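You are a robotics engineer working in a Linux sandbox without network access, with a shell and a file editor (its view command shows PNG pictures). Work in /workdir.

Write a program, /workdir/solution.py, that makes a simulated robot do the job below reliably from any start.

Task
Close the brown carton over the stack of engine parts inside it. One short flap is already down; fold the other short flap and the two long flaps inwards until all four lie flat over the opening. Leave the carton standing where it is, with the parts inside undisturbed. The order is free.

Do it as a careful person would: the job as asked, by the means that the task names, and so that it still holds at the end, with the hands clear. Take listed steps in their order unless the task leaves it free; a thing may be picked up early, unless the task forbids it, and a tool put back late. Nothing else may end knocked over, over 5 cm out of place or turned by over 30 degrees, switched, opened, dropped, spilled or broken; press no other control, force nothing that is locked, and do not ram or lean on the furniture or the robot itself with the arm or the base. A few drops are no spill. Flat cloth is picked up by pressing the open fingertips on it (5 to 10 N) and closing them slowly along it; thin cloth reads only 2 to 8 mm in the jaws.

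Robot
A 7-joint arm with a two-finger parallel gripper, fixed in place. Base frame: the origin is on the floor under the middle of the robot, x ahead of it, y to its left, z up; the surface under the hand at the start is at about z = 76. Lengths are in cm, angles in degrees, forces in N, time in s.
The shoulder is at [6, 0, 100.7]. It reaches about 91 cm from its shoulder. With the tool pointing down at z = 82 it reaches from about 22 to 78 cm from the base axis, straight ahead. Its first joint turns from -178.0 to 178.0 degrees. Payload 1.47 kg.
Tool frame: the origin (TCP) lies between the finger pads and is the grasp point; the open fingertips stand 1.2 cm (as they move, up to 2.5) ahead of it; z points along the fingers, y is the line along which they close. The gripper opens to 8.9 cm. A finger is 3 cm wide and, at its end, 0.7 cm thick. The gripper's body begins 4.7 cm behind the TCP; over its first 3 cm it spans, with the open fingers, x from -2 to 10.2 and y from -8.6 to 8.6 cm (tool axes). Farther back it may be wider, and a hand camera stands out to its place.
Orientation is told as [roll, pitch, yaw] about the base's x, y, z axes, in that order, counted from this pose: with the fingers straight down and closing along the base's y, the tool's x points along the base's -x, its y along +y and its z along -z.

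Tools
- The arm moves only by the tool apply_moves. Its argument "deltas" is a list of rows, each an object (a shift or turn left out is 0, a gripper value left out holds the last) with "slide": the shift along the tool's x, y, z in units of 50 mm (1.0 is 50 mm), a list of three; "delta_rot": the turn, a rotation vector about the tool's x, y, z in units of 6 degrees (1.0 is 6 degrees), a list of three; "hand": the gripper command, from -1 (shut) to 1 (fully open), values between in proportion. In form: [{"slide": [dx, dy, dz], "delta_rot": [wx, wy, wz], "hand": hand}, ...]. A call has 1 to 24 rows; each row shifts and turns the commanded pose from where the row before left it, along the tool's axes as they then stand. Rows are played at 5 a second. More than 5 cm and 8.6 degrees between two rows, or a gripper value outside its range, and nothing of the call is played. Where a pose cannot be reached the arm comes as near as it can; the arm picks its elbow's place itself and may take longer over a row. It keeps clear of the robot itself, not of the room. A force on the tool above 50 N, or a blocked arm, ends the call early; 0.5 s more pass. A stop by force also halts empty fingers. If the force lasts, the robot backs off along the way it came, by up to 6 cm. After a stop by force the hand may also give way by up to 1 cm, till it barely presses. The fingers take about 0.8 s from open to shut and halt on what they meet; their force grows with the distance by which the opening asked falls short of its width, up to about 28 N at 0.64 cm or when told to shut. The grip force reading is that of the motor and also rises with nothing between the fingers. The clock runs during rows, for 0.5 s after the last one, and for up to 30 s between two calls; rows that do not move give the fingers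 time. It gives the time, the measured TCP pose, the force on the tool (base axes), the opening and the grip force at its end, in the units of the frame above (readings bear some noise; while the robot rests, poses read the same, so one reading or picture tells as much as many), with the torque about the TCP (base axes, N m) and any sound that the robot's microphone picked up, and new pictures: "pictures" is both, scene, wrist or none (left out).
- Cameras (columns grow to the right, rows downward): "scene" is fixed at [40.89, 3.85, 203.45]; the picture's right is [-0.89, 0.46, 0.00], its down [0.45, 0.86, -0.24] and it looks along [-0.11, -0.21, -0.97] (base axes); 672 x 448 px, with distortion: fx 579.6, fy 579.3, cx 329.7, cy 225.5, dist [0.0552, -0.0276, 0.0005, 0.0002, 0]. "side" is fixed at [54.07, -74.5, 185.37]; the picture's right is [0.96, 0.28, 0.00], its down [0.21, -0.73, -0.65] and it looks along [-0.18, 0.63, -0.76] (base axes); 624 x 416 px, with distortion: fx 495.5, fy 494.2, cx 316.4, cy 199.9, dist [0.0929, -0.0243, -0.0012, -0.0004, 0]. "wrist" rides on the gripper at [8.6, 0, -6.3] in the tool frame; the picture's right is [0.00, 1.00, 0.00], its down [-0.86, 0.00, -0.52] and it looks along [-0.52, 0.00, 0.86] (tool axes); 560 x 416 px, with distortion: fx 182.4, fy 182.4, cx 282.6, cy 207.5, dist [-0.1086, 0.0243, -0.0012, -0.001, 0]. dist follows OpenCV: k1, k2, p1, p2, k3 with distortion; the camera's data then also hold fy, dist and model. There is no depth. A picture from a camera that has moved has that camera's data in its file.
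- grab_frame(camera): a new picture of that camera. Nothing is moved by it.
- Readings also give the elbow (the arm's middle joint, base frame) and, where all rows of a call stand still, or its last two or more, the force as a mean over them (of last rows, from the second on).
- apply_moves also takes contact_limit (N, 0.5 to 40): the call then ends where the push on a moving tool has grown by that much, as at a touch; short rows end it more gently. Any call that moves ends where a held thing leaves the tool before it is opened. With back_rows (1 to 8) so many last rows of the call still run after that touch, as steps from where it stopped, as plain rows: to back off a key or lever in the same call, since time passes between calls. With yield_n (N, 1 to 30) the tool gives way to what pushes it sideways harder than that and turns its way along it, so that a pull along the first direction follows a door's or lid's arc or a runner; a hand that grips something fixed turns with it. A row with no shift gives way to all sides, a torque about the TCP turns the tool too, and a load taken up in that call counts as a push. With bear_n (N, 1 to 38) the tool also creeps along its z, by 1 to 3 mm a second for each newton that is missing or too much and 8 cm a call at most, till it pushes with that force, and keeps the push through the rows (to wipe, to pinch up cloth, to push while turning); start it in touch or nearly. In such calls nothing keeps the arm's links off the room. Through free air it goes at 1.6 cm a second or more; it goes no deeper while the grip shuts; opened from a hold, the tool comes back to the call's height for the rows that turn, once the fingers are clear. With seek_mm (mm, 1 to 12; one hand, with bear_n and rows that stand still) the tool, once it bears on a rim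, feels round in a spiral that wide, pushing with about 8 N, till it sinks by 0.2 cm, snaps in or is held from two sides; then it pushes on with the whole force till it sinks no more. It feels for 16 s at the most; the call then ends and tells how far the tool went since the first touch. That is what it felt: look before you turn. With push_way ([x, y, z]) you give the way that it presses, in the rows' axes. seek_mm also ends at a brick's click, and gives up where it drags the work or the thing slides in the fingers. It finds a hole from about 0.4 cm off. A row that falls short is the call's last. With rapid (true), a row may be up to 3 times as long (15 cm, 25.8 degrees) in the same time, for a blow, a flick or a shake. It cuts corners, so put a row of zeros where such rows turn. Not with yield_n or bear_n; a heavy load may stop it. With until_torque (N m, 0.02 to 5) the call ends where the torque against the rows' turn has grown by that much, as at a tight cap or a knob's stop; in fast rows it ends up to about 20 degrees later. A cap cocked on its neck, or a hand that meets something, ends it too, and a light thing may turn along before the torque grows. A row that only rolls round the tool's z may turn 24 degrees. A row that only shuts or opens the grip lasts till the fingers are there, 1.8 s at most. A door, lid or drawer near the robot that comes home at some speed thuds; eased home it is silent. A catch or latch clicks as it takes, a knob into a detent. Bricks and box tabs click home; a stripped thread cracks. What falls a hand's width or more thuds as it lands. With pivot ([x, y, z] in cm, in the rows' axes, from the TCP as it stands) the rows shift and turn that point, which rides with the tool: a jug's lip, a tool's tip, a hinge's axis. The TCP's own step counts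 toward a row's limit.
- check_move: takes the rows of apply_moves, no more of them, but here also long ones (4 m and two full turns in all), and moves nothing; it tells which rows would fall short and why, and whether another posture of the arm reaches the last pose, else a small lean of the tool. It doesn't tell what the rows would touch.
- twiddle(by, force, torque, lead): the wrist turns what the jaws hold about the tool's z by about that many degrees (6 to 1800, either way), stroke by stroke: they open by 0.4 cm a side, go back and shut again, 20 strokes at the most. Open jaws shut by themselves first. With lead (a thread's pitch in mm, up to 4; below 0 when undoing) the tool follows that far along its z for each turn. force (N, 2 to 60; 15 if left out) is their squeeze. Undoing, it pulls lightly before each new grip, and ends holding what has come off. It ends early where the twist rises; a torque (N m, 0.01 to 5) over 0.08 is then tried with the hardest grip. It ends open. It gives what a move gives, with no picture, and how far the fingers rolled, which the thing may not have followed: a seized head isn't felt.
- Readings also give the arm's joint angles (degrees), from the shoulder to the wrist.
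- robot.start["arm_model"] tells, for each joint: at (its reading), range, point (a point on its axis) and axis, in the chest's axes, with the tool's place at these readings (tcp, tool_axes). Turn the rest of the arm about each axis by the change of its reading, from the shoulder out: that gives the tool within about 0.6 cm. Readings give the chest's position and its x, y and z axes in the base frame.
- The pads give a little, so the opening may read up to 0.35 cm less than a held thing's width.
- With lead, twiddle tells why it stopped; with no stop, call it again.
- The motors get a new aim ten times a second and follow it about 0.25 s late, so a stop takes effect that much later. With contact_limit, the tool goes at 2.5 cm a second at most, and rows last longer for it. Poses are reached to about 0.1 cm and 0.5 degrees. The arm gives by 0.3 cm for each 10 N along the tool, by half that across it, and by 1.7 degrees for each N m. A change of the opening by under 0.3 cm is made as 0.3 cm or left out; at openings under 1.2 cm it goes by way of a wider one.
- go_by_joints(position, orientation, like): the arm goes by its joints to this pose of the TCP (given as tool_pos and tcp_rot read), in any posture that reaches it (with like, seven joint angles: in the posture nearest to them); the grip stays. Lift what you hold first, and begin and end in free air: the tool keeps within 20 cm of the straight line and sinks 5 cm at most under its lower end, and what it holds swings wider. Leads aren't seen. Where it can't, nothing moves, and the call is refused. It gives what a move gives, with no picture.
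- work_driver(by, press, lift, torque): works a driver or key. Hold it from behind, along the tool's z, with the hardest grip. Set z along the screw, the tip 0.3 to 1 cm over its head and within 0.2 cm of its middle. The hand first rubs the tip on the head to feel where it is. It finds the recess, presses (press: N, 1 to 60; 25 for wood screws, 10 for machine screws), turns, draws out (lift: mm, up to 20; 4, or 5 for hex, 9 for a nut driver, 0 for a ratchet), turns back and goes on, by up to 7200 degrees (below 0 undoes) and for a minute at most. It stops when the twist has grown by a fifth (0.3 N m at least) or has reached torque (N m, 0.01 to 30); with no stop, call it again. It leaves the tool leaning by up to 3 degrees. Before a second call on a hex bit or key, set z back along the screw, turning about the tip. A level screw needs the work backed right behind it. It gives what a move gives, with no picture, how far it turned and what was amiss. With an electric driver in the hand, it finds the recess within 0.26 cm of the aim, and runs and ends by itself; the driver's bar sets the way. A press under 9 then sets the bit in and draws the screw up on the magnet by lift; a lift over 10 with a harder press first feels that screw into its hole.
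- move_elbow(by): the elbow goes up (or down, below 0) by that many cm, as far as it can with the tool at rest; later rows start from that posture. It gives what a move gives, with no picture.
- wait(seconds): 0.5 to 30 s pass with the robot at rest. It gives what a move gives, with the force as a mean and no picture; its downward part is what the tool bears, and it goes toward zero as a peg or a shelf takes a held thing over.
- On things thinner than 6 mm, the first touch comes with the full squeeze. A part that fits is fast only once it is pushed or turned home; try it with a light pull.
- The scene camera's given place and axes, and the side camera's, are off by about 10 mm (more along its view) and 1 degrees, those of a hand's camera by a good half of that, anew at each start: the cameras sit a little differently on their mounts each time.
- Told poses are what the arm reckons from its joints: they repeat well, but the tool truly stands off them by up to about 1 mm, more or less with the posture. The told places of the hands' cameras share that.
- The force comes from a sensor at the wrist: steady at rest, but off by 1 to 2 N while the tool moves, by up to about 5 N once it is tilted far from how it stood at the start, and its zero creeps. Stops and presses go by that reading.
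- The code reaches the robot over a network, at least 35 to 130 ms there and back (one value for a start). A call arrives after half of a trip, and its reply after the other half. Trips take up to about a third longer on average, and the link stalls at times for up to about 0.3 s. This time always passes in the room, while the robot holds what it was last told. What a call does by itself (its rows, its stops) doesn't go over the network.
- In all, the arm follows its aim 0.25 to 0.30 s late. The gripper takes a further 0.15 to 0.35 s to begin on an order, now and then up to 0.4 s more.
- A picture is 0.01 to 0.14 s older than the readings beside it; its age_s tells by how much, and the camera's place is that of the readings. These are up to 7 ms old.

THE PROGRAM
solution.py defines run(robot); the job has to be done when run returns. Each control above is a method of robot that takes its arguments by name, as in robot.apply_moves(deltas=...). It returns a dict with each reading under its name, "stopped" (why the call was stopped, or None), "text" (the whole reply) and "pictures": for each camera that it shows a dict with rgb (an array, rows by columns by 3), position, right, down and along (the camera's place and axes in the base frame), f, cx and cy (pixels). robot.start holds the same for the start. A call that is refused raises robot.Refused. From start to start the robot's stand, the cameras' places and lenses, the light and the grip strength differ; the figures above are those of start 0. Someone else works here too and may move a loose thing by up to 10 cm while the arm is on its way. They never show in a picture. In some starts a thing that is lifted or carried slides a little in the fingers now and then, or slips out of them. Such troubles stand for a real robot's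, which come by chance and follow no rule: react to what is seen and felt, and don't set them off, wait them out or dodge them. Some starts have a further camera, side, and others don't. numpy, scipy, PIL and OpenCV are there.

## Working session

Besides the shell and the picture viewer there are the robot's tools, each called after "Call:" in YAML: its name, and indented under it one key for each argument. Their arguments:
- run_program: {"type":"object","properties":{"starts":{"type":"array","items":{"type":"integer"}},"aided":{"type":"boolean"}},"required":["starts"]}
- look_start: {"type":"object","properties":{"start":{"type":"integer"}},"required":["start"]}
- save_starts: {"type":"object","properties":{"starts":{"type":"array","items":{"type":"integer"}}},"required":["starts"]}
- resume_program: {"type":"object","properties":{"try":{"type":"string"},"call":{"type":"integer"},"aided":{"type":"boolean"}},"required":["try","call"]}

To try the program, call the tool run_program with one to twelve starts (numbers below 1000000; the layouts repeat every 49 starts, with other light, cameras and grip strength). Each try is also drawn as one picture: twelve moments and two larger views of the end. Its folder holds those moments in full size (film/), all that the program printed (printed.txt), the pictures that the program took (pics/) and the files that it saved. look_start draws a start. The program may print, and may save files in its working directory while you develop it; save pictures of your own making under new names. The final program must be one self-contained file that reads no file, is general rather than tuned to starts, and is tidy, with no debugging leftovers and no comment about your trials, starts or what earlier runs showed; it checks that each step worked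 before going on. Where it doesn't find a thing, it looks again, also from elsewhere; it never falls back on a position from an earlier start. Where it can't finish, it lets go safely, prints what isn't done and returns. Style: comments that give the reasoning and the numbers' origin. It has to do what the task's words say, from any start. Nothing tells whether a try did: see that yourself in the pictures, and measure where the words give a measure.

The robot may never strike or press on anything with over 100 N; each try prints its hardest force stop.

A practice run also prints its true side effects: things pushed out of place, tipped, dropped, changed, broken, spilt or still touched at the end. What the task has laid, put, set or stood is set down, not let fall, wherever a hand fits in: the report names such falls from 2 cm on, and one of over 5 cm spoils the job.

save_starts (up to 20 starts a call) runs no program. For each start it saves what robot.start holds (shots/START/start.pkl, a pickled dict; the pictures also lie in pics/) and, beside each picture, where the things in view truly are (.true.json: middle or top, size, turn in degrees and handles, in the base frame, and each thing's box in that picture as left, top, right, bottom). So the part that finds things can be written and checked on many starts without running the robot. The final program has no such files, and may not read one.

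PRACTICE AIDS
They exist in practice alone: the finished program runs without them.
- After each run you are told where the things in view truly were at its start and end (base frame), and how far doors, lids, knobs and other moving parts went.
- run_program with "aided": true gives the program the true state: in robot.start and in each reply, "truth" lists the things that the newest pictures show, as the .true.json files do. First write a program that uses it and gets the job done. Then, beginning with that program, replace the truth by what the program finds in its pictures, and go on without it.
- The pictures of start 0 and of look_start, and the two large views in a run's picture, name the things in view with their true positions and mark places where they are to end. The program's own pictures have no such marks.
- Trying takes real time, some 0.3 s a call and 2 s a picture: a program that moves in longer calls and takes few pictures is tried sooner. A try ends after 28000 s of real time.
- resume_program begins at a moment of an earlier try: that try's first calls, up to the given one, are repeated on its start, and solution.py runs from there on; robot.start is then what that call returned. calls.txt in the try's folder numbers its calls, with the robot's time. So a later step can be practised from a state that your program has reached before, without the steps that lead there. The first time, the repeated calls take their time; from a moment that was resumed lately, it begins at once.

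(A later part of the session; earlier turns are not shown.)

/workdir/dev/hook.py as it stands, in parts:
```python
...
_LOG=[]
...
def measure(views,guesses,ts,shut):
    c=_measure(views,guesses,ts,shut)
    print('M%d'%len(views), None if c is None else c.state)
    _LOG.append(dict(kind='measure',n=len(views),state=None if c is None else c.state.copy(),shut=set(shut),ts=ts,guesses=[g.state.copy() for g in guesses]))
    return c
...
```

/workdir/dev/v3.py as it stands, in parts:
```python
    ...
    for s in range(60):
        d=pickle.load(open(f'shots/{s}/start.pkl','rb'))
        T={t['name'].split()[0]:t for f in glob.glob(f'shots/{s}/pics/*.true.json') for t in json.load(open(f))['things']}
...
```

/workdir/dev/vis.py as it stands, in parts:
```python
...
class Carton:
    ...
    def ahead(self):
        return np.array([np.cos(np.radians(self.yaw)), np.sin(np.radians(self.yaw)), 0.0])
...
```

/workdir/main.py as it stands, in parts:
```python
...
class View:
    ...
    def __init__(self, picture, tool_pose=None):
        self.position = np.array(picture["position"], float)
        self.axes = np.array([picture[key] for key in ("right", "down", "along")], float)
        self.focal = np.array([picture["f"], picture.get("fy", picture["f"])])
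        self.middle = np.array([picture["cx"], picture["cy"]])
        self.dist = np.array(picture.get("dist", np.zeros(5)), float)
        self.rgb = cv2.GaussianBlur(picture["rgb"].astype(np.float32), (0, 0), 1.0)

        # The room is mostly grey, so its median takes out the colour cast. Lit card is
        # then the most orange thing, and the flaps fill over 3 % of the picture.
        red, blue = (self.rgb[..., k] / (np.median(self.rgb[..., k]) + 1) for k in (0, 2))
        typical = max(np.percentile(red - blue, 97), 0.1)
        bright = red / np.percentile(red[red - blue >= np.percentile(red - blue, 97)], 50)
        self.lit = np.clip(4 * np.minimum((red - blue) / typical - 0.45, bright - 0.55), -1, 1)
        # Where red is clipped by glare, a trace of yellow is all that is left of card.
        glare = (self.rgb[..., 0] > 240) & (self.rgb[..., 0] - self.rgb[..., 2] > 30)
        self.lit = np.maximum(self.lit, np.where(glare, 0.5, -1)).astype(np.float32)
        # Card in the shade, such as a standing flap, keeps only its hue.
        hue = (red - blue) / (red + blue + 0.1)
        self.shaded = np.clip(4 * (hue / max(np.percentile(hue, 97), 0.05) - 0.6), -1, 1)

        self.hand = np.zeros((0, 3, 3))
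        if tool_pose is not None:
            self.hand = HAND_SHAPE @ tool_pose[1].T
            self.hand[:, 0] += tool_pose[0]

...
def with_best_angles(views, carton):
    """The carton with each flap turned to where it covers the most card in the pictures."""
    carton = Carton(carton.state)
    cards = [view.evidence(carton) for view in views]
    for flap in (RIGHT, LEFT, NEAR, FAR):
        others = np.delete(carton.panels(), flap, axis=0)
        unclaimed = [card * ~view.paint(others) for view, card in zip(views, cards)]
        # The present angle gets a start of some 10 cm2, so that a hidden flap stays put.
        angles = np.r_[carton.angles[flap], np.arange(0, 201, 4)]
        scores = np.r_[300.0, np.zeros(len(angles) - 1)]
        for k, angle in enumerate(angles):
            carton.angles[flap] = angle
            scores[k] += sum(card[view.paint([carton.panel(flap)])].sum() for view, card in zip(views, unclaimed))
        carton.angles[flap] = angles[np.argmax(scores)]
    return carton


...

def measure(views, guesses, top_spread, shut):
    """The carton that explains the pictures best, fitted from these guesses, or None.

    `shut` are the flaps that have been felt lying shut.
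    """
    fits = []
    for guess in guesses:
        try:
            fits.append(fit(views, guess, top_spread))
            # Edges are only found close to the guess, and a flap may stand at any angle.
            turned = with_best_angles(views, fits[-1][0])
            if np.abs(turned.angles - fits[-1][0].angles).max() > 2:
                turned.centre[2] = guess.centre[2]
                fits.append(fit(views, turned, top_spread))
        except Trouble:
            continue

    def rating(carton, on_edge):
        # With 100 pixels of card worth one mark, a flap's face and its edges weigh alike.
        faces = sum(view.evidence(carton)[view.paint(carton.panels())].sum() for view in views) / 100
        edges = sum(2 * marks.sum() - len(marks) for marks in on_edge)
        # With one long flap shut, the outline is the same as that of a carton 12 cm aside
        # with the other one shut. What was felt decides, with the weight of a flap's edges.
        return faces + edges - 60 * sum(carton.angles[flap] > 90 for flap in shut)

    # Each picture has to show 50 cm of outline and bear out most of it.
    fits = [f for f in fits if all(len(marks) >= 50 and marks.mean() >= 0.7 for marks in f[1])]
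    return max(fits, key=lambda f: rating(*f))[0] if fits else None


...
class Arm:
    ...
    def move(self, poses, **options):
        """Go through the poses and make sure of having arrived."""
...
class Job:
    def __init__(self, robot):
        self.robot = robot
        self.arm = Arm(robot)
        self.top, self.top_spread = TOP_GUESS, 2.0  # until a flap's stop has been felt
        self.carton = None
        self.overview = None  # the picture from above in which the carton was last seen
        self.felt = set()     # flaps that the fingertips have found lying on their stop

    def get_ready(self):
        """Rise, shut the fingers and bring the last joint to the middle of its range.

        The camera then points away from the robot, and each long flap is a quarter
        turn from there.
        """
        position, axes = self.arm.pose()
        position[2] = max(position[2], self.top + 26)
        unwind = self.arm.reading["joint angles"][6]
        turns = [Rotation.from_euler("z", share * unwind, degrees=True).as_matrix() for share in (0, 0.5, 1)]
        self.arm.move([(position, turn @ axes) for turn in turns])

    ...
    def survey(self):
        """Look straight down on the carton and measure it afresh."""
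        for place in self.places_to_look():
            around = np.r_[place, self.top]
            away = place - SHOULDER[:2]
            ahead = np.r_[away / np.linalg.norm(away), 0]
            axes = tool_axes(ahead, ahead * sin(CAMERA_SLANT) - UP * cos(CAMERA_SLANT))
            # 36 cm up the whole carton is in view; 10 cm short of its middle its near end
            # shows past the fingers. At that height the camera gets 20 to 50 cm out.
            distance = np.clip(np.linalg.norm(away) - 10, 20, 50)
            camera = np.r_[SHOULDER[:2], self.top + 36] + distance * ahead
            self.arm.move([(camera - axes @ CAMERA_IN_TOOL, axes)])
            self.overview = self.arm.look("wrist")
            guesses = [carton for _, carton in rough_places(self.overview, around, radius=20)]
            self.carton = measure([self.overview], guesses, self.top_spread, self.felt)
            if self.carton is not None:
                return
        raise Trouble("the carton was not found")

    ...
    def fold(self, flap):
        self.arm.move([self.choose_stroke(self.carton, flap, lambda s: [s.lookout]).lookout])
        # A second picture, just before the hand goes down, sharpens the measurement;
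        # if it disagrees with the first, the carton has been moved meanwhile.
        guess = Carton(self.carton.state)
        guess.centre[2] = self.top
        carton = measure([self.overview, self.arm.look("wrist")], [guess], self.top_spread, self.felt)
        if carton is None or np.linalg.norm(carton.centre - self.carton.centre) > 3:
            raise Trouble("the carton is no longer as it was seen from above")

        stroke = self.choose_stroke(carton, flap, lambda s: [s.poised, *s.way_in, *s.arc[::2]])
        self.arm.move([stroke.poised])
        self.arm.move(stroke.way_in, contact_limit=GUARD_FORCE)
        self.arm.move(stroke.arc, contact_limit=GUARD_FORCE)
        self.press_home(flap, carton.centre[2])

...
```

Call:
run_program:
  starts: [1,2,3,4,5,37,38,52]

```text
start 1: the program ran to its end; ended at 127 s after 49 calls; force stops 0; side effects: none; picture: runs/010_start1/film.png
truly, at the start (base frame, cm): left carton flap middle [33.7, -12.3, 114.4], turned to 97.7 degrees (shut 0.0, open 200.0); back carton flap middle [58.1, 0.8, 108.4], turned to 180.4 degrees (shut 0.0, open 200.0); front carton flap middle [49.9, -34.8, 108.4], turned to 180.4 degrees (shut 0.0, open 200.0)
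truly, at the end (base frame, cm): left carton flap middle [40.7, -13.9, 108.1], turned to -0.0 degrees (shut 0.0, open 200.0); back carton flap middle [55.4, -10.9, 108.5], turned to -0.0 degrees (shut 0.0, open 200.0); front carton flap middle [52.6, -23.1, 108.5], turned to -0.0 degrees (shut 0.0, open 200.0); right carton flap middle [67.3, -20.1, 108.1], turned to -0.0 degrees (shut 0.0, open 200.0)
truly, parts that move: left carton flap turns from 0 (shut) to 200 (open) degrees: 97.7 at the start, -0 to 97.7 on the way, -0 at the end; back carton flap turns from 0 (shut) to 200 (open) degrees: 180.4 at the start, -0 to 181.1 on the way, -0 at the end; front carton flap turns from 0 (shut) to 200 (open) degrees: 180.4 at the start, -0 to 180.7 on the way, -0 at the end; right carton flap turns from 0 (shut) to 200 (open) degrees: -0 at the start, -0 to -0 on the way, -0 at the end; main bearing ring turns from 0 (shut) to 360 (open) degrees: 0 at the start, 0 to 0 on the way, 0 at the end; connecting rod turns from 0 (shut) to 360 (open) degrees: 0 at the start, 0 to 0 on the way, 0 at the end
M1 [ 54.  -17.5 109.2 -13.1 102.4  -0.6 180.3 179.5]
M2 [ 54.2 -17.5 108.7 -12.9  99.1  -1.  180.3 178.3]
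  felt 0 108.58 t 33.5
M1 [ 54.  -17.5 108.7 -13.1  -4.2  -0.2 180.2 179.3]
M2 [ 54.2 -17.  108.7 -13.2  -1.9  -0.5 181.3 180.5]
  felt 2 108.55 t 76.0
M1 [ 54.  -17.5 108.6 -13.   -1.6   0.2   1.5 179.3]
M2 [ 54.  -17.1 108.7 -13.   -1.5  -0.6   0.8 180.5]
  felt 3 108.53 t 120.1
M1 [ 54.  -17.3 108.7 -13.1  -0.2  -1.8   0.6   0.8]
All four flaps lie flat and the hand is clear.

start 2: the program ran to its end; ended at 130 s after 48 calls; force stops 0; side effects: none; picture: runs/010_start2/film.png
truly, at the start (base frame, cm): left carton flap middle [37.4, -17.0, 114.1], turned to 110.0 degrees (shut 0.0, open 200.0); back carton flap middle [63.1, -4.2, 108.4], turned to 180.3 degrees (shut 0.0, open 200.0); front carton flap middle [54.9, -39.8, 108.4], turned to 180.3 degrees (shut 0.0, open 200.0)
truly, at the end (base frame, cm): left carton flap middle [45.7, -19.0, 108.1], turned to -0.0 degrees (shut 0.0, open 200.0); back carton flap middle [60.4, -15.9, 108.5], turned to -0.0 degrees (shut 0.0, open 200.0); front carton flap middle [57.6, -28.1, 108.5], turned to -0.0 degrees (shut 0.0, open 200.0); right carton flap middle [72.2, -25.1, 108.1], turned to -0.0 degrees (shut 0.0, open 200.0)
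truly, parts that move: left carton flap turns from 0 (shut) to 200 (open) degrees: 110 at the start, -0 to 110 on the way, -0 at the end; back carton flap turns from 0 (shut) to 200 (open) degrees: 180.3 at the start, -0 to 181 on the way, -0 at the end; front carton flap turns from 0 (shut) to 200 (open) degrees: 180.3 at the start, -0 to 180.6 on the way, -0 at the end; right carton flap turns from 0 (shut) to 200 (open) degrees: -0 at the start, -0 to -0 on the way, -0 at the end; main bearing ring turns from 0 (shut) to 360 (open) degrees: 0 at the start, 0 to 0 on the way, 0 at the end; connecting rod turns from 0 (shut) to 360 (open) degrees: 0 at the start, 0 to 0 on the way, 0 at the end
M1 [ 59.  -21.8 108.1 -13.  126.7  -0.7 180.9 177.9]
M2 [ 58.7 -21.9 108.1 -12.7 110.1   0.1 180.2 177.6]
  felt 0 108.6 t 34.1
M1 [ 59.1 -21.7 108.6 -13.   -0.4  -0.5 181.5 179.8]
M2 [ 59.2 -22.1 108.6 -13.   -0.7  -0.7 181.6 180.4]
  felt 2 108.54 t 78.5
M1 [ 59.1 -21.8 108.5 -13.   -0.1  -0.8  -0.4 180.2]
M2 [ 59.  -22.1 108.5 -13.1  -1.1  -1.2  -0.2 181.1]
  felt 3 108.52 t 123.9
M1 [ 59.1 -21.6 108.5 -13.   -0.   -0.   -1.1  -0.8]
All four flaps lie flat and the hand is clear.

start 3: the program ran to its end; ended at 129 s after 48 calls; force stops 0; side effects: none; picture: runs/010_start3/film.png
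truly, at the start (base frame, cm): left carton flap middle [42.4, -12.0, 114.1], turned to 110.0 degrees (shut 0.0, open 200.0); back carton flap middle [68.1, 0.8, 108.4], turned to 180.3 degrees (shut 0.0, open 200.0); front carton flap middle [59.9, -34.8, 108.4], turned to 180.3 degrees (shut 0.0, open 200.0)
truly, at the end (base frame, cm): left carton flap middle [50.7, -14.0, 108.1], turned to -0.0 degrees (shut 0.0, open 200.0); back carton flap middle [65.4, -10.9, 108.5], turned to -0.0 degrees (shut 0.0, open 200.0); front carton flap middle [62.6, -23.1, 108.5], turned to -0.0 degrees (shut 0.0, open 200.0); right carton flap middle [77.3, -20.1, 108.1], turned to -0.0 degrees (shut 0.0, open 200.0)
truly, parts that move: left carton flap turns from 0 (shut) to 200 (open) degrees: 110 at the start, -0 to 110 on the way, -0 at the end; back carton flap turns from 0 (shut) to 200 (open) degrees: 180.3 at the start, -0 to 181 on the way, -0 at the end; front carton flap turns from 0 (shut) to 200 (open) degrees: 180.3 at the start, -0 to 180.6 on the way, -0 at the end; right carton flap turns from 0 (shut) to 200 (open) degrees: -0 at the start, -0 to -0 on the way, -0 at the end; main bearing ring turns from 0 (shut) to 360 (open) degrees: 0 at the start, 0 to 0 on the way, 0 at the end; connecting rod turns from 0 (shut) to 360 (open) degrees: 0 at the start, 0 to 0 on the way, 0 at the end
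M1 [ 64.6 -16.5 108.2 -13.1 123.8  -1.1 180.3 178.4]
M2 [ 63.9 -16.5 108.  -13.  110.8   1.7 177.7 176.6]
  felt 0 108.57 t 33.1
M1 [ 64.6 -16.4 108.6 -13.1  -1.6  -1.1 181.4 180.2]
M2 [ 64.3 -17.  108.6 -13.1  -0.6  -1.1 181.8 180.7]
  felt 2 108.55 t 76.0
M1 [ 64.5 -16.5 108.5 -13.1  -0.2  -0.7   0.2 180.2]
M2 [ 64.1 -17.  108.5 -13.   -1.1  -1.2   0.1 181.4]
  felt 3 108.52 t 122.3
M1 [ 64.5 -16.3 108.5 -13.   -0.    0.   -0.9  -0.9]
All four flaps lie flat and the hand is clear.

start 4: the program ran to its end; ended at 131 s after 48 calls; force stops 0; side effects: none; picture: runs/010_start4/film.png
truly, at the start (base frame, cm): left carton flap middle [37.4, -7.0, 114.1], turned to 110.0 degrees (shut 0.0, open 200.0); back carton flap middle [63.1, 5.8, 108.4], turned to 180.3 degrees (shut 0.0, open 200.0); front carton flap middle [54.9, -29.8, 108.4], turned to 180.3 degrees (shut 0.0, open 200.0)
truly, at the end (base frame, cm): left carton flap middle [45.7, -9.0, 108.1], turned to -0.0 degrees (shut 0.0, open 200.0); back carton flap middle [60.4, -5.9, 108.5], turned to -0.0 degrees (shut 0.0, open 200.0); front carton flap middle [57.6, -18.1, 108.5], turned to -0.0 degrees (shut 0.0, open 200.0); right carton flap middle [72.3, -15.1, 108.1], turned to -0.0 degrees (shut 0.0, open 200.0)
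truly, parts that move: left carton flap turns from 0 (shut) to 200 (open) degrees: 110 at the start, -0 to 110 on the way, -0 at the end; back carton flap turns from 0 (shut) to 200 (open) degrees: 180.3 at the start, -0 to 181 on the way, -0 at the end; front carton flap turns from 0 (shut) to 200 (open) degrees: 180.3 at the start, -0 to 180.6 on the way, -0 at the end; right carton flap turns from 0 (shut) to 200 (open) degrees: -0 at the start, -0 to -0 on the way, -0 at the end; main bearing ring turns from 0 (shut) to 360 (open) degrees: 0 at the start, 0 to 0 on the way, 0 at the end; connecting rod turns from 0 (shut) to 360 (open) degrees: 0 at the start, 0 to 0 on the way, 0 at the end
M1 [ 59.2 -12.2 108.5 -13.1 130.6  -0.9 181.5 177.7]
M2 [ 58.9 -12.2 108.3 -12.9 111.8  -0.5 180.6 177.6]
  felt 0 108.56 t 33.9
M1 [ 59.2 -12.2 108.6 -13.   -1.5  -0.8 181.9 178.6]
M2 [ 59.2 -12.1 108.6 -13.2  -1.1  -1.1 182.2 179.5]
  felt 2 108.53 t 79.0
M1 [ 59.2 -12.1 108.5 -13.   -0.7  -0.4   0.7 179.5]
M2 [ 59.  -12.1 108.5 -13.1  -1.1  -1.    0.  180.8]
  felt 3 108.51 t 124.7
M1 [ 59.1 -12.  108.6 -13.1  -0.   -0.   -0.4  -0.2]
All four flaps lie flat and the hand is clear.

start 5: the program ran to its end; ended at 128 s after 48 calls; force stops 0; side effects: none; picture: runs/010_start5/film.png
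truly, at the start (base frame, cm): left carton flap middle [37.4, -12.0, 114.1], turned to 110.0 degrees (shut 0.0, open 200.0); back carton flap middle [63.1, 0.8, 108.4], turned to 180.3 degrees (shut 0.0, open 200.0); front carton flap middle [54.9, -34.8, 108.4], turned to 180.3 degrees (shut 0.0, open 200.0)
truly, at the end (base frame, cm): left carton flap middle [45.7, -14.0, 108.1], turned to -0.0 degrees (shut 0.0, open 200.0); back carton flap middle [60.4, -10.9, 108.5], turned to -0.0 degrees (shut 0.0, open 200.0); front carton flap middle [57.6, -23.1, 108.5], turned to -0.0 degrees (shut 0.0, open 200.0); right carton flap middle [72.2, -20.1, 108.1], turned to -0.0 degrees (shut 0.0, open 200.0)
truly, parts that move: left carton flap turns from 0 (shut) to 200 (open) degrees: 110 at the start, -0 to 110 on the way, -0 at the end; back carton flap turns from 0 (shut) to 200 (open) degrees: 180.3 at the start, -0 to 181 on the way, -0 at the end; front carton flap turns from 0 (shut) to 200 (open) degrees: 180.3 at the start, -0 to 180.6 on the way, -0 at the end; right carton flap turns from 0 (shut) to 200 (open) degrees: -0 at the start, -0 to -0 on the way, -0 at the end; main bearing ring turns from 0 (shut) to 360 (open) degrees: 0 at the start, 0 to 0 on the way, 0 at the end; connecting rod turns from 0 (shut) to 360 (open) degrees: 0 at the start, 0 to 0 on the way, 0 at the end
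M1 [ 59.5 -18.1 108.3 -12.5 130.8  -1.8 180.3 178.1]
M2 [ 58.6 -17.8 108.2 -12.8 110.1  -0.2 180.2 177.2]
  felt 0 108.64 t 32.6
M1 [ 59.5 -18.  108.6 -12.5  -1.1  -1.5 180.7 180.9]
M2 [ 59.2 -17.2 108.6 -12.7  -1.6  -1.5 181.4 180.8]
  felt 2 108.61 t 75.3
M1 [ 59.5 -18.  108.6 -12.5   0.1  -1.2   0.6 180.9]
M2 [ 59.3 -17.2 108.6 -12.7  -0.3  -1.7   0.  181.6]
  felt 3 108.62 t 121.7
M1 [ 59.5 -17.9 108.6 -12.5   0.   -0.    0.1  -0.4]
All four flaps lie flat and the hand is clear.

start 37: the program ran to its end; ended at 130 s after 49 calls; force stops 0; side effects: none; picture: runs/010_start37/film.png
truly, at the start (base frame, cm): left carton flap middle [37.4, -7.0, 114.1], turned to 110.0 degrees (shut 0.0, open 200.0); back carton flap middle [63.1, 5.8, 108.4], turned to 180.3 degrees (shut 0.0, open 200.0); front carton flap middle [54.9, -29.8, 108.4], turned to 180.3 degrees (shut 0.0, open 200.0)
truly, at the end (base frame, cm): left carton flap middle [45.8, -9.0, 108.1], turned to -0.0 degrees (shut 0.0, open 200.0); back carton flap middle [60.4, -5.9, 108.5], turned to -0.0 degrees (shut 0.0, open 200.0); front carton flap middle [57.6, -18.1, 108.5], turned to -0.0 degrees (shut 0.0, open 200.0); right carton flap middle [72.3, -15.1, 108.1], turned to -0.0 degrees (shut 0.0, open 200.0)
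truly, parts that move: left carton flap turns from 0 (shut) to 200 (open) degrees: 110 at the start, -0 to 110 on the way, -0 at the end; back carton flap turns from 0 (shut) to 200 (open) degrees: 180.3 at the start, -0 to 181.1 on the way, -0 at the end; front carton flap turns from 0 (shut) to 200 (open) degrees: 180.3 at the start, -0 to 180.6 on the way, -0 at the end; right carton flap turns from 0 (shut) to 200 (open) degrees: -0 at the start, -0 to -0 on the way, -0 at the end; main bearing ring turns from 0 (shut) to 360 (open) degrees: 0 at the start, 0 to 0 on the way, 0 at the end; connecting rod turns from 0 (shut) to 360 (open) degrees: 0 at the start, 0 to 0 on the way, 0 at the end
M1 [ 59.1 -11.5 108.5 -12.7 124.3  -1.1 180.8 178.3]
M2 [ 59.1 -11.5 108.4 -12.9 111.9  -0.9 180.  177.7]
  felt 0 108.58 t 34.6
M1 [ 59.  -11.6 108.6 -12.7  -1.1  -1.  181.6 178.9]
M2 [ 59.1 -12.  108.6 -12.8  -0.2  -1.2 181.7 180.2]
  felt 2 108.52 t 79.0
M1 [ 59.1 -11.5 108.5 -12.7  -0.1  -0.7   0.6 179.8]
M2 [ 59.  -12.  108.5 -12.7  -1.1  -1.6   0.4 181. ]
  felt 3 108.54 t 123.3
M1 [ 59.1 -11.3 108.6 -12.7  -0.   -0.   -0.2  -0. ]
All four flaps lie flat and the hand is clear.

start 38: the program ran to its end; ended at 129 s after 48 calls; force stops 0; side effects: none; picture: runs/010_start38/film.png
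truly, at the start (base frame, cm): left carton flap middle [37.4, -12.0, 114.1], turned to 110.0 degrees (shut 0.0, open 200.0); back carton flap middle [63.1, 0.8, 108.4], turned to 180.3 degrees (shut 0.0, open 200.0); front carton flap middle [54.9, -34.8, 108.4], turned to 180.3 degrees (shut 0.0, open 200.0)
truly, at the end (base frame, cm): left carton flap middle [45.7, -14.0, 108.1], turned to -0.0 degrees (shut 0.0, open 200.0); back carton flap middle [60.4, -10.9, 108.5], turned to -0.0 degrees (shut 0.0, open 200.0); front carton flap middle [57.6, -23.1, 108.5], turned to -0.0 degrees (shut 0.0, open 200.0); right carton flap middle [72.2, -20.1, 108.1], turned to -0.0 degrees (shut 0.0, open 200.0)
truly, parts that move: left carton flap turns from 0 (shut) to 200 (open) degrees: 110 at the start, -0 to 110 on the way, -0 at the end; back carton flap turns from 0 (shut) to 200 (open) degrees: 180.3 at the start, -0 to 181 on the way, -0 at the end; front carton flap turns from 0 (shut) to 200 (open) degrees: 180.3 at the start, -0 to 180.6 on the way, -0 at the end; right carton flap turns from 0 (shut) to 200 (open) degrees: -0 at the start, -0 to -0 on the way, -0 at the end; main bearing ring turns from 0 (shut) to 360 (open) degrees: 0 at the start, 0 to 0 on the way, 0 at the end; connecting rod turns from 0 (shut) to 360 (open) degrees: 0 at the start, 0 to 0 on the way, 0 at the end
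M1 [ 58.2 -17.4 107.8 -13.1 122.1  -1.  180.6 178.5]
M2 [ 58.7 -17.6 107.9 -13.4 112.9  -1.  180.  178.1]
  felt 0 108.47 t 34.4
M1 [ 58.2 -17.3 108.4 -13.1  -1.   -0.8 181.4 180.1]
M2 [ 59.1 -17.2 108.5 -13.1   0.7  -0.9 181.3 180.7]
  felt 2 108.39 t 77.9
M1 [ 58.3 -17.3 108.3 -13.2  -0.   -0.9  -0.3 181.3]
M2 [ 59.  -17.3 108.4 -13.2  -0.7  -1.3  -0.  181.3]
  felt 3 108.43 t 122.7
M1 [ 58.2 -17.2 108.4 -13.1   0.   -0.   -1.2  -1.4]
All four flaps lie flat and the hand is clear.

start 52: the program ran to its end; ended at 131 s after 49 calls; force stops 0; side effects: none; picture: runs/010_start52/film.png
truly, at the start (base frame, cm): left carton flap middle [42.4, -12.0, 114.1], turned to 110.0 degrees (shut 0.0, open 200.0); back carton flap middle [68.1, 0.8, 108.4], turned to 180.3 degrees (shut 0.0, open 200.0); front carton flap middle [59.9, -34.8, 108.4], turned to 180.3 degrees (shut 0.0, open 200.0)
truly, at the end (base frame, cm): left carton flap middle [50.7, -14.0, 108.1], turned to -0.0 degrees (shut 0.0, open 200.0); back carton flap middle [65.4, -10.9, 108.5], turned to -0.0 degrees (shut 0.0, open 200.0); front carton flap middle [62.6, -23.1, 108.5], turned to -0.0 degrees (shut 0.0, open 200.0); right carton flap middle [77.2, -20.1, 108.1], turned to -0.0 degrees (shut 0.0, open 200.0)
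truly, parts that move: left carton flap turns from 0 (shut) to 200 (open) degrees: 110 at the start, -0 to 110 on the way, -0 at the end; back carton flap turns from 0 (shut) to 200 (open) degrees: 180.3 at the start, -0 to 181.1 on the way, -0 at the end; front carton flap turns from 0 (shut) to 200 (open) degrees: 180.3 at the start, -0 to 180.6 on the way, -0 at the end; right carton flap turns from 0 (shut) to 200 (open) degrees: -0 at the start, -0 to -0 on the way, -0 at the end; main bearing ring turns from 0 (shut) to 360 (open) degrees: 0 at the start, 0 to 0 on the way, 0 at the end; connecting rod turns from 0 (shut) to 360 (open) degrees: 0 at the start, 0 to 0 on the way, 0 at the end
M1 [ 63.8 -17.3 108.7 -12.9 121.6  -0.8 181.2 177.9]
M2 [ 63.8 -17.2 108.3 -13.  110.   -0.9 180.7 177.1]
  felt 0 108.59 t 35.5
M1 [ 63.8 -17.4 108.6 -12.8  -1.2  -0.4 181.5 178.4]
M2 [ 64.2 -17.  108.7 -13.   -0.7  -0.8 182.  180. ]
  felt 2 108.53 t 78.7
M1 [ 63.7 -17.3 108.6 -13.    0.2  -0.1   0.4 179.3]
M2 [ 64.  -17.  108.6 -13.1  -1.5  -1.1  -0.1 180.4]
  felt 3 108.55 t 124.9
M1 [ 63.8 -17.1 108.6 -12.9  -0.1  -0.   -0.5  -0.3]
All four flaps lie flat and the hand is clear.
```

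```bash
cd /workdir && python3 - <<'EOF'
s=open('main.py').read()
def rep(a,b):
    global s
    assert s.count(a)==1,(s.count(a),a)
    s=s.replace(a,b)
rep('''def measure(views, guesses, top_spread, shut):''','''def measure(views, guesses, top_spread, known):''')
rep('''    `shut` are the flaps that have been felt lying shut.''','''    `known` holds the angles of flaps that were seen before and not worked on since.''')
rep('''        # with the other one shut. What was felt decides, with the weight of a flap's edges.
        return faces + edges - 60 * sum(carton.angles[flap] > 90 for flap in shut)''','''        # with the other one shut. What is known decides, with the weight of a flap's edges.
        return faces + edges - 60 * sum(abs(carton.angles[flap] - known[flap]) > 90 for flap in known)''')
rep('''        self.felt = set()     #''','''        self.known = {}       # the angles seen then, but for a flap worked on since
        self.felt = set()     #''')
rep('''            self.carton = measure([self.overview], guesses, self.top_spread, self.felt)
            if self.carton is not None:
                return''','''            self.carton = measure([self.overview], guesses, self.top_spread, self.known)
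            if self.carton is not None:
                self.known = dict(zip(FLAPS, self.carton.angles))
                return''')
rep("[guess], self.top_spread, self.felt)","[guess], self.top_spread, self.known)")
rep('''        self.arm.move([stroke.poised])
''','''        del self.known[flap]
        self.felt.discard(flap)
        self.arm.move([stroke.poised])
''')
open('main.py','w').write(s)
import pickle
L=pickle.load(open('runs/010_start52/log2.pkl','rb'))
for l in L:
    if l['kind']=='play':
        r=l['reading']; print(r['t'],l['opt'],r['stopped'],r['force'],r['joint angles'],r['elbow'])
print([l for l in L if l['kind']=='play'][6]['reading']['text'])
EOF
cat > dev/mk.py <<'EOF'
# usage: mk.py '{start: {flap: [du,dv]}}'
import sys,pickle,numpy as np
inj=eval(sys.argv[1]) if len(sys.argv)>1 else {}
table={}
for s,v in inj.items():
    st=pickle.load(open(f'shots/{s}/start.pkl','rb'))
    table[tuple(np.round(st['pictures']['scene']['position'],1).tolist())]=v
src=open('main.py').read()+open('dev/hook.py').read().replace('shut=set(shut)','known=dict(shut)')
src+='''
_TABLE=%r
_INJ={}
_fold=Job.fold
_CUR=[None]
def _fold2(self,flap):
    _CUR[0]=flap; _fold(self,flap)
Job.fold=_fold2
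_cs3=Job.choose_stroke
def _cs4(self,c,f,p):
    if c is not self.carton and _INJ.get(f):
        d=_INJ[f].pop(0); print('  INJECT',f,d)
        c.centre[:]+=d[0]*c.ahead+d[1]*np.array([-c.ahead[1],c.ahead[0],0])
    return _cs3(self,c,f,p)
Job.choose_stroke=_cs4
_run3=run
def run(robot):
    _INJ.clear(); _LOG.clear()
    for f,v in _TABLE.get(tuple(np.round(robot.start['pictures']['scene']['position'],1).tolist()),{}).items(): _INJ[f]=list(v)
    _run3(robot)
'''%table
open('solution.py','w').write(src)
EOF
python3 dev/mk.py '{0:{0:[(5,0)],2:[(0,5)],3:[(0,5)]}, 3:{0:[(-6,3)],2:[(0,-6)],3:[(-7,-7)]}, 4:{0:[(10,0)],2:[(0,10)],3:[(0,10)]}, 2:{0:[(3,9)],2:[(6,-3)],3:[(0,-10)]}}'
```

```text
4.2 {} None [0.0, 0.3, 0.2] [-40.8, -8.8, -13.1, 56.1, -2.6, 132.5, 2.0] [5.61, -1.29, 130.38]
7.7 {} None [-0.4, -0.2, -0.1] [-24.4, -12.2, 5.4, 76.9, 1.6, 84.4, -1.3] [5.2, 0.91, 130.4]
11.3 {} None [-0.3, -0.3, 0.2] [-28.3, -15.0, 5.9, 78.6, 1.7, 116.1, -8.7] [4.01, 1.69, 130.41]
13.9 {} None [-0.3, -0.2, -0.1] [-28.2, -30.3, 3.4, 95.7, 4.0, 104.9, -10.9] [-2.9, 5.11, 128.61]
18.4 {'contact_limit': 8.0} None [-0.5, 0.1, 0.2] [-27.4, -33.4, 4.1, 114.0, 4.2, 89.8, -10.6] [-4.33, 5.71, 128.0]
26.6 {'contact_limit': 8.0} None [-0.1, -0.1, 0.3] [-25.4, 2.2, 8.1, 86.9, -0.3, 90.9, -4.2] [11.99, -2.0, 129.79]
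33.2 {'contact_limit': 3.0} stopped in row 3: the force on the tool changed by as much as was asked; the commanded pose now lies on the row's line, as far along as the tool got [-0.2, -0.2, 0.7] [-25.3, 1.1, 7.9, 92.7, -0.2, 86.2, -4.3] [11.48, -1.81, 129.89]
34.5 {'contact_limit': 3.0} stopped in row 4: the force on the tool changed by as much as was asked; the commanded pose now lies on the row's line, as far along as the tool got [-0.2, -0.1, 0.6] [-25.3, 1.1, 7.8, 92.7, -0.2, 86.2, -4.3] [11.48, -1.81, 129.89]
35.5 {} None [-0.1, -0.1, -0.2] [-25.1, 1.8, 7.8, 88.6, -0.3, 89.5, -4.2] [11.8, -1.91, 129.81]
37.3 {} None [-0.2, -0.1, 0.0] [-24.1, 8.2, 7.8, 66.8, -1.2, 104.9, -3.6] [14.81, -3.2, 128.99]
38.9 {} None [-0.3, 0.1, -0.2] [-21.5, 21.0, 7.8, 33.8, -3.5, 125.1, -3.1] [20.58, -5.0, 126.2]
40.5 {} None [-0.4, 0.4, 0.1] [-25.1, -12.2, 6.2, 76.9, 2.4, 84.4, -1.4] [5.2, 1.01, 130.4]
45.4 {} None [-0.6, 0.2, -0.1] [-38.1, -0.3, -7.4, 78.5, 19.1, 71.9, 56.3] [9.61, -3.71, 130.0]
47.8 {} None [-0.4, -0.3, 0.2] [-57.3, 24.3, -14.3, 71.5, 58.7, 97.8, 48.4] [13.9, -14.8, 125.3]
55.2 {'contact_limit': 8.0} None [-0.3, 0.1, 0.1] [-48.3, 22.7, -11.3, 91.8, 60.7, 78.6, 38.4] [15.9, -12.72, 125.69]
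69.3 {'contact_limit': 8.0} None [-0.1, 0.1, 0.2] [-25.9, -0.5, 2.2, 95.7, 4.3, 65.0, 78.4] [10.62, -2.01, 130.0]
76.3 {'contact_limit': 3.0} stopped in row 5: the force on the tool changed by as much as was asked; the commanded pose now lies on the row's line, as far along as the tool got [-0.1, -0.2, 1.1] [-25.7, -1.0, 2.1, 101.0, 4.5, 60.2, 78.1] [10.4, -1.9, 130.11]
77.7 {'contact_limit': 3.0} stopped in row 4: the force on the tool changed by as much as was asked; the commanded pose now lies on the row's line, as far along as the tool got [-0.2, 0.2, 1.2] [-25.7, -1.0, 2.1, 101.1, 4.5, 60.1, 78.1] [10.32, -1.88, 130.11]
78.7 {} None [-0.5, 0.0, -0.3] [-25.6, -0.8, 2.0, 97.6, 4.3, 63.4, 78.3] [10.51, -1.9, 130.1]
80.5 {} None [-0.1, -0.1, 0.3] [-25.8, -3.0, 1.3, 87.6, 4.4, 75.6, 78.4] [9.41, -1.49, 130.2]
82.1 {} None [-0.1, -0.2, 0.1] [-25.7, -4.3, 0.8, 76.5, 4.4, 88.0, 78.9] [8.78, -1.3, 130.3]
84.9 {} None [0.0, 0.3, -0.2] [-16.6, -12.2, -0.2, 77.3, 0.2, 83.9, -0.2] [4.99, 0.3, 130.38]
90.8 {} None [-0.3, 0.0, 0.0] [-0.2, -8.1, 9.2, 87.6, -12.2, 68.1, -66.4] [7.01, 0.79, 130.41]
93.3 {} None [-0.4, 0.2, -0.2] [14.4, 12.5, 25.8, 88.3, -59.1, 91.7, -47.3] [16.0, 4.91, 128.29]
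101.4 {'contact_limit': 8.0} None [-0.7, 0.3, -0.3] [7.4, 14.0, 20.4, 104.1, -63.6, 73.2, -38.6] [17.5, 3.29, 127.88]
115.4 {'contact_limit': 8.0} None [0.0, 0.0, 0.2] [-7.9, -2.5, -2.9, 98.2, -1.2, 64.0, -87.6] [9.91, -0.8, 130.19]
122.3 {'contact_limit': 3.0} stopped in row 4: the force on the tool changed by as much as was asked; the commanded pose now lies on the row's line, as far along as the tool got [-0.4, 0.2, 1.0] [-7.9, -2.8, -2.9, 103.3, -1.3, 59.2, -87.5] [9.69, -0.8, 130.19]
123.7 {'contact_limit': 3.0} stopped in row 4: the force on the tool changed by as much as was asked; the commanded pose now lies on the row's line, as far along as the tool got [-0.3, 0.4, 1.3] [-7.8, -2.9, -2.9, 103.3, -1.3, 59.2, -87.5] [9.69, -0.8, 130.19]
124.9 {} None [-0.4, 0.0, -0.2] [-7.8, -2.6, -3.0, 100.0, -1.2, 62.4, -87.6] [9.8, -0.8, 130.21]
126.7 {} None [0.1, 0.0, 0.2] [-7.5, -5.0, -2.8, 89.9, -1.4, 74.8, -87.5] [8.57, -0.6, 130.31]
128.2 {} None [-0.3, -0.3, -0.1] [-7.5, -5.5, -3.1, 77.9, -1.1, 87.4, -87.8] [8.4, -0.6, 130.39]
131.3 {} None [-0.1, -0.1, -0.1] [-16.1, -12.5, -0.3, 77.6, -0.4, 83.7, 0.4] [4.79, 0.32, 130.39]
t: 33.2
tool_pos: [51.88, -14.51, 110.74]
tcp_rot: [0.0, 0.1, 166.9]
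force: [-0.2, -0.2, 0.7]
moment: [0.04, -0.06, -0.01]
width: 0.0
finger_force: 22.3
joint angles: [-25.3, 1.1, 7.9, 92.7, -0.2, 86.2, -4.3]
elbow: [11.48, -1.81, 129.89]
joints allow a turn about the tool's z of: [180.0, -170.0]
chest position: [0.0, -0.01, 100.72]
chest axes: [[1.0, 0.0, 0.0], [0.0, 1.0, 0.0], [0.0, 0.0, 1.0]]
stopped in row 3: the force on the tool changed by as much as was asked; the commanded pose now lies on the row's line, as far along as the tool got
```

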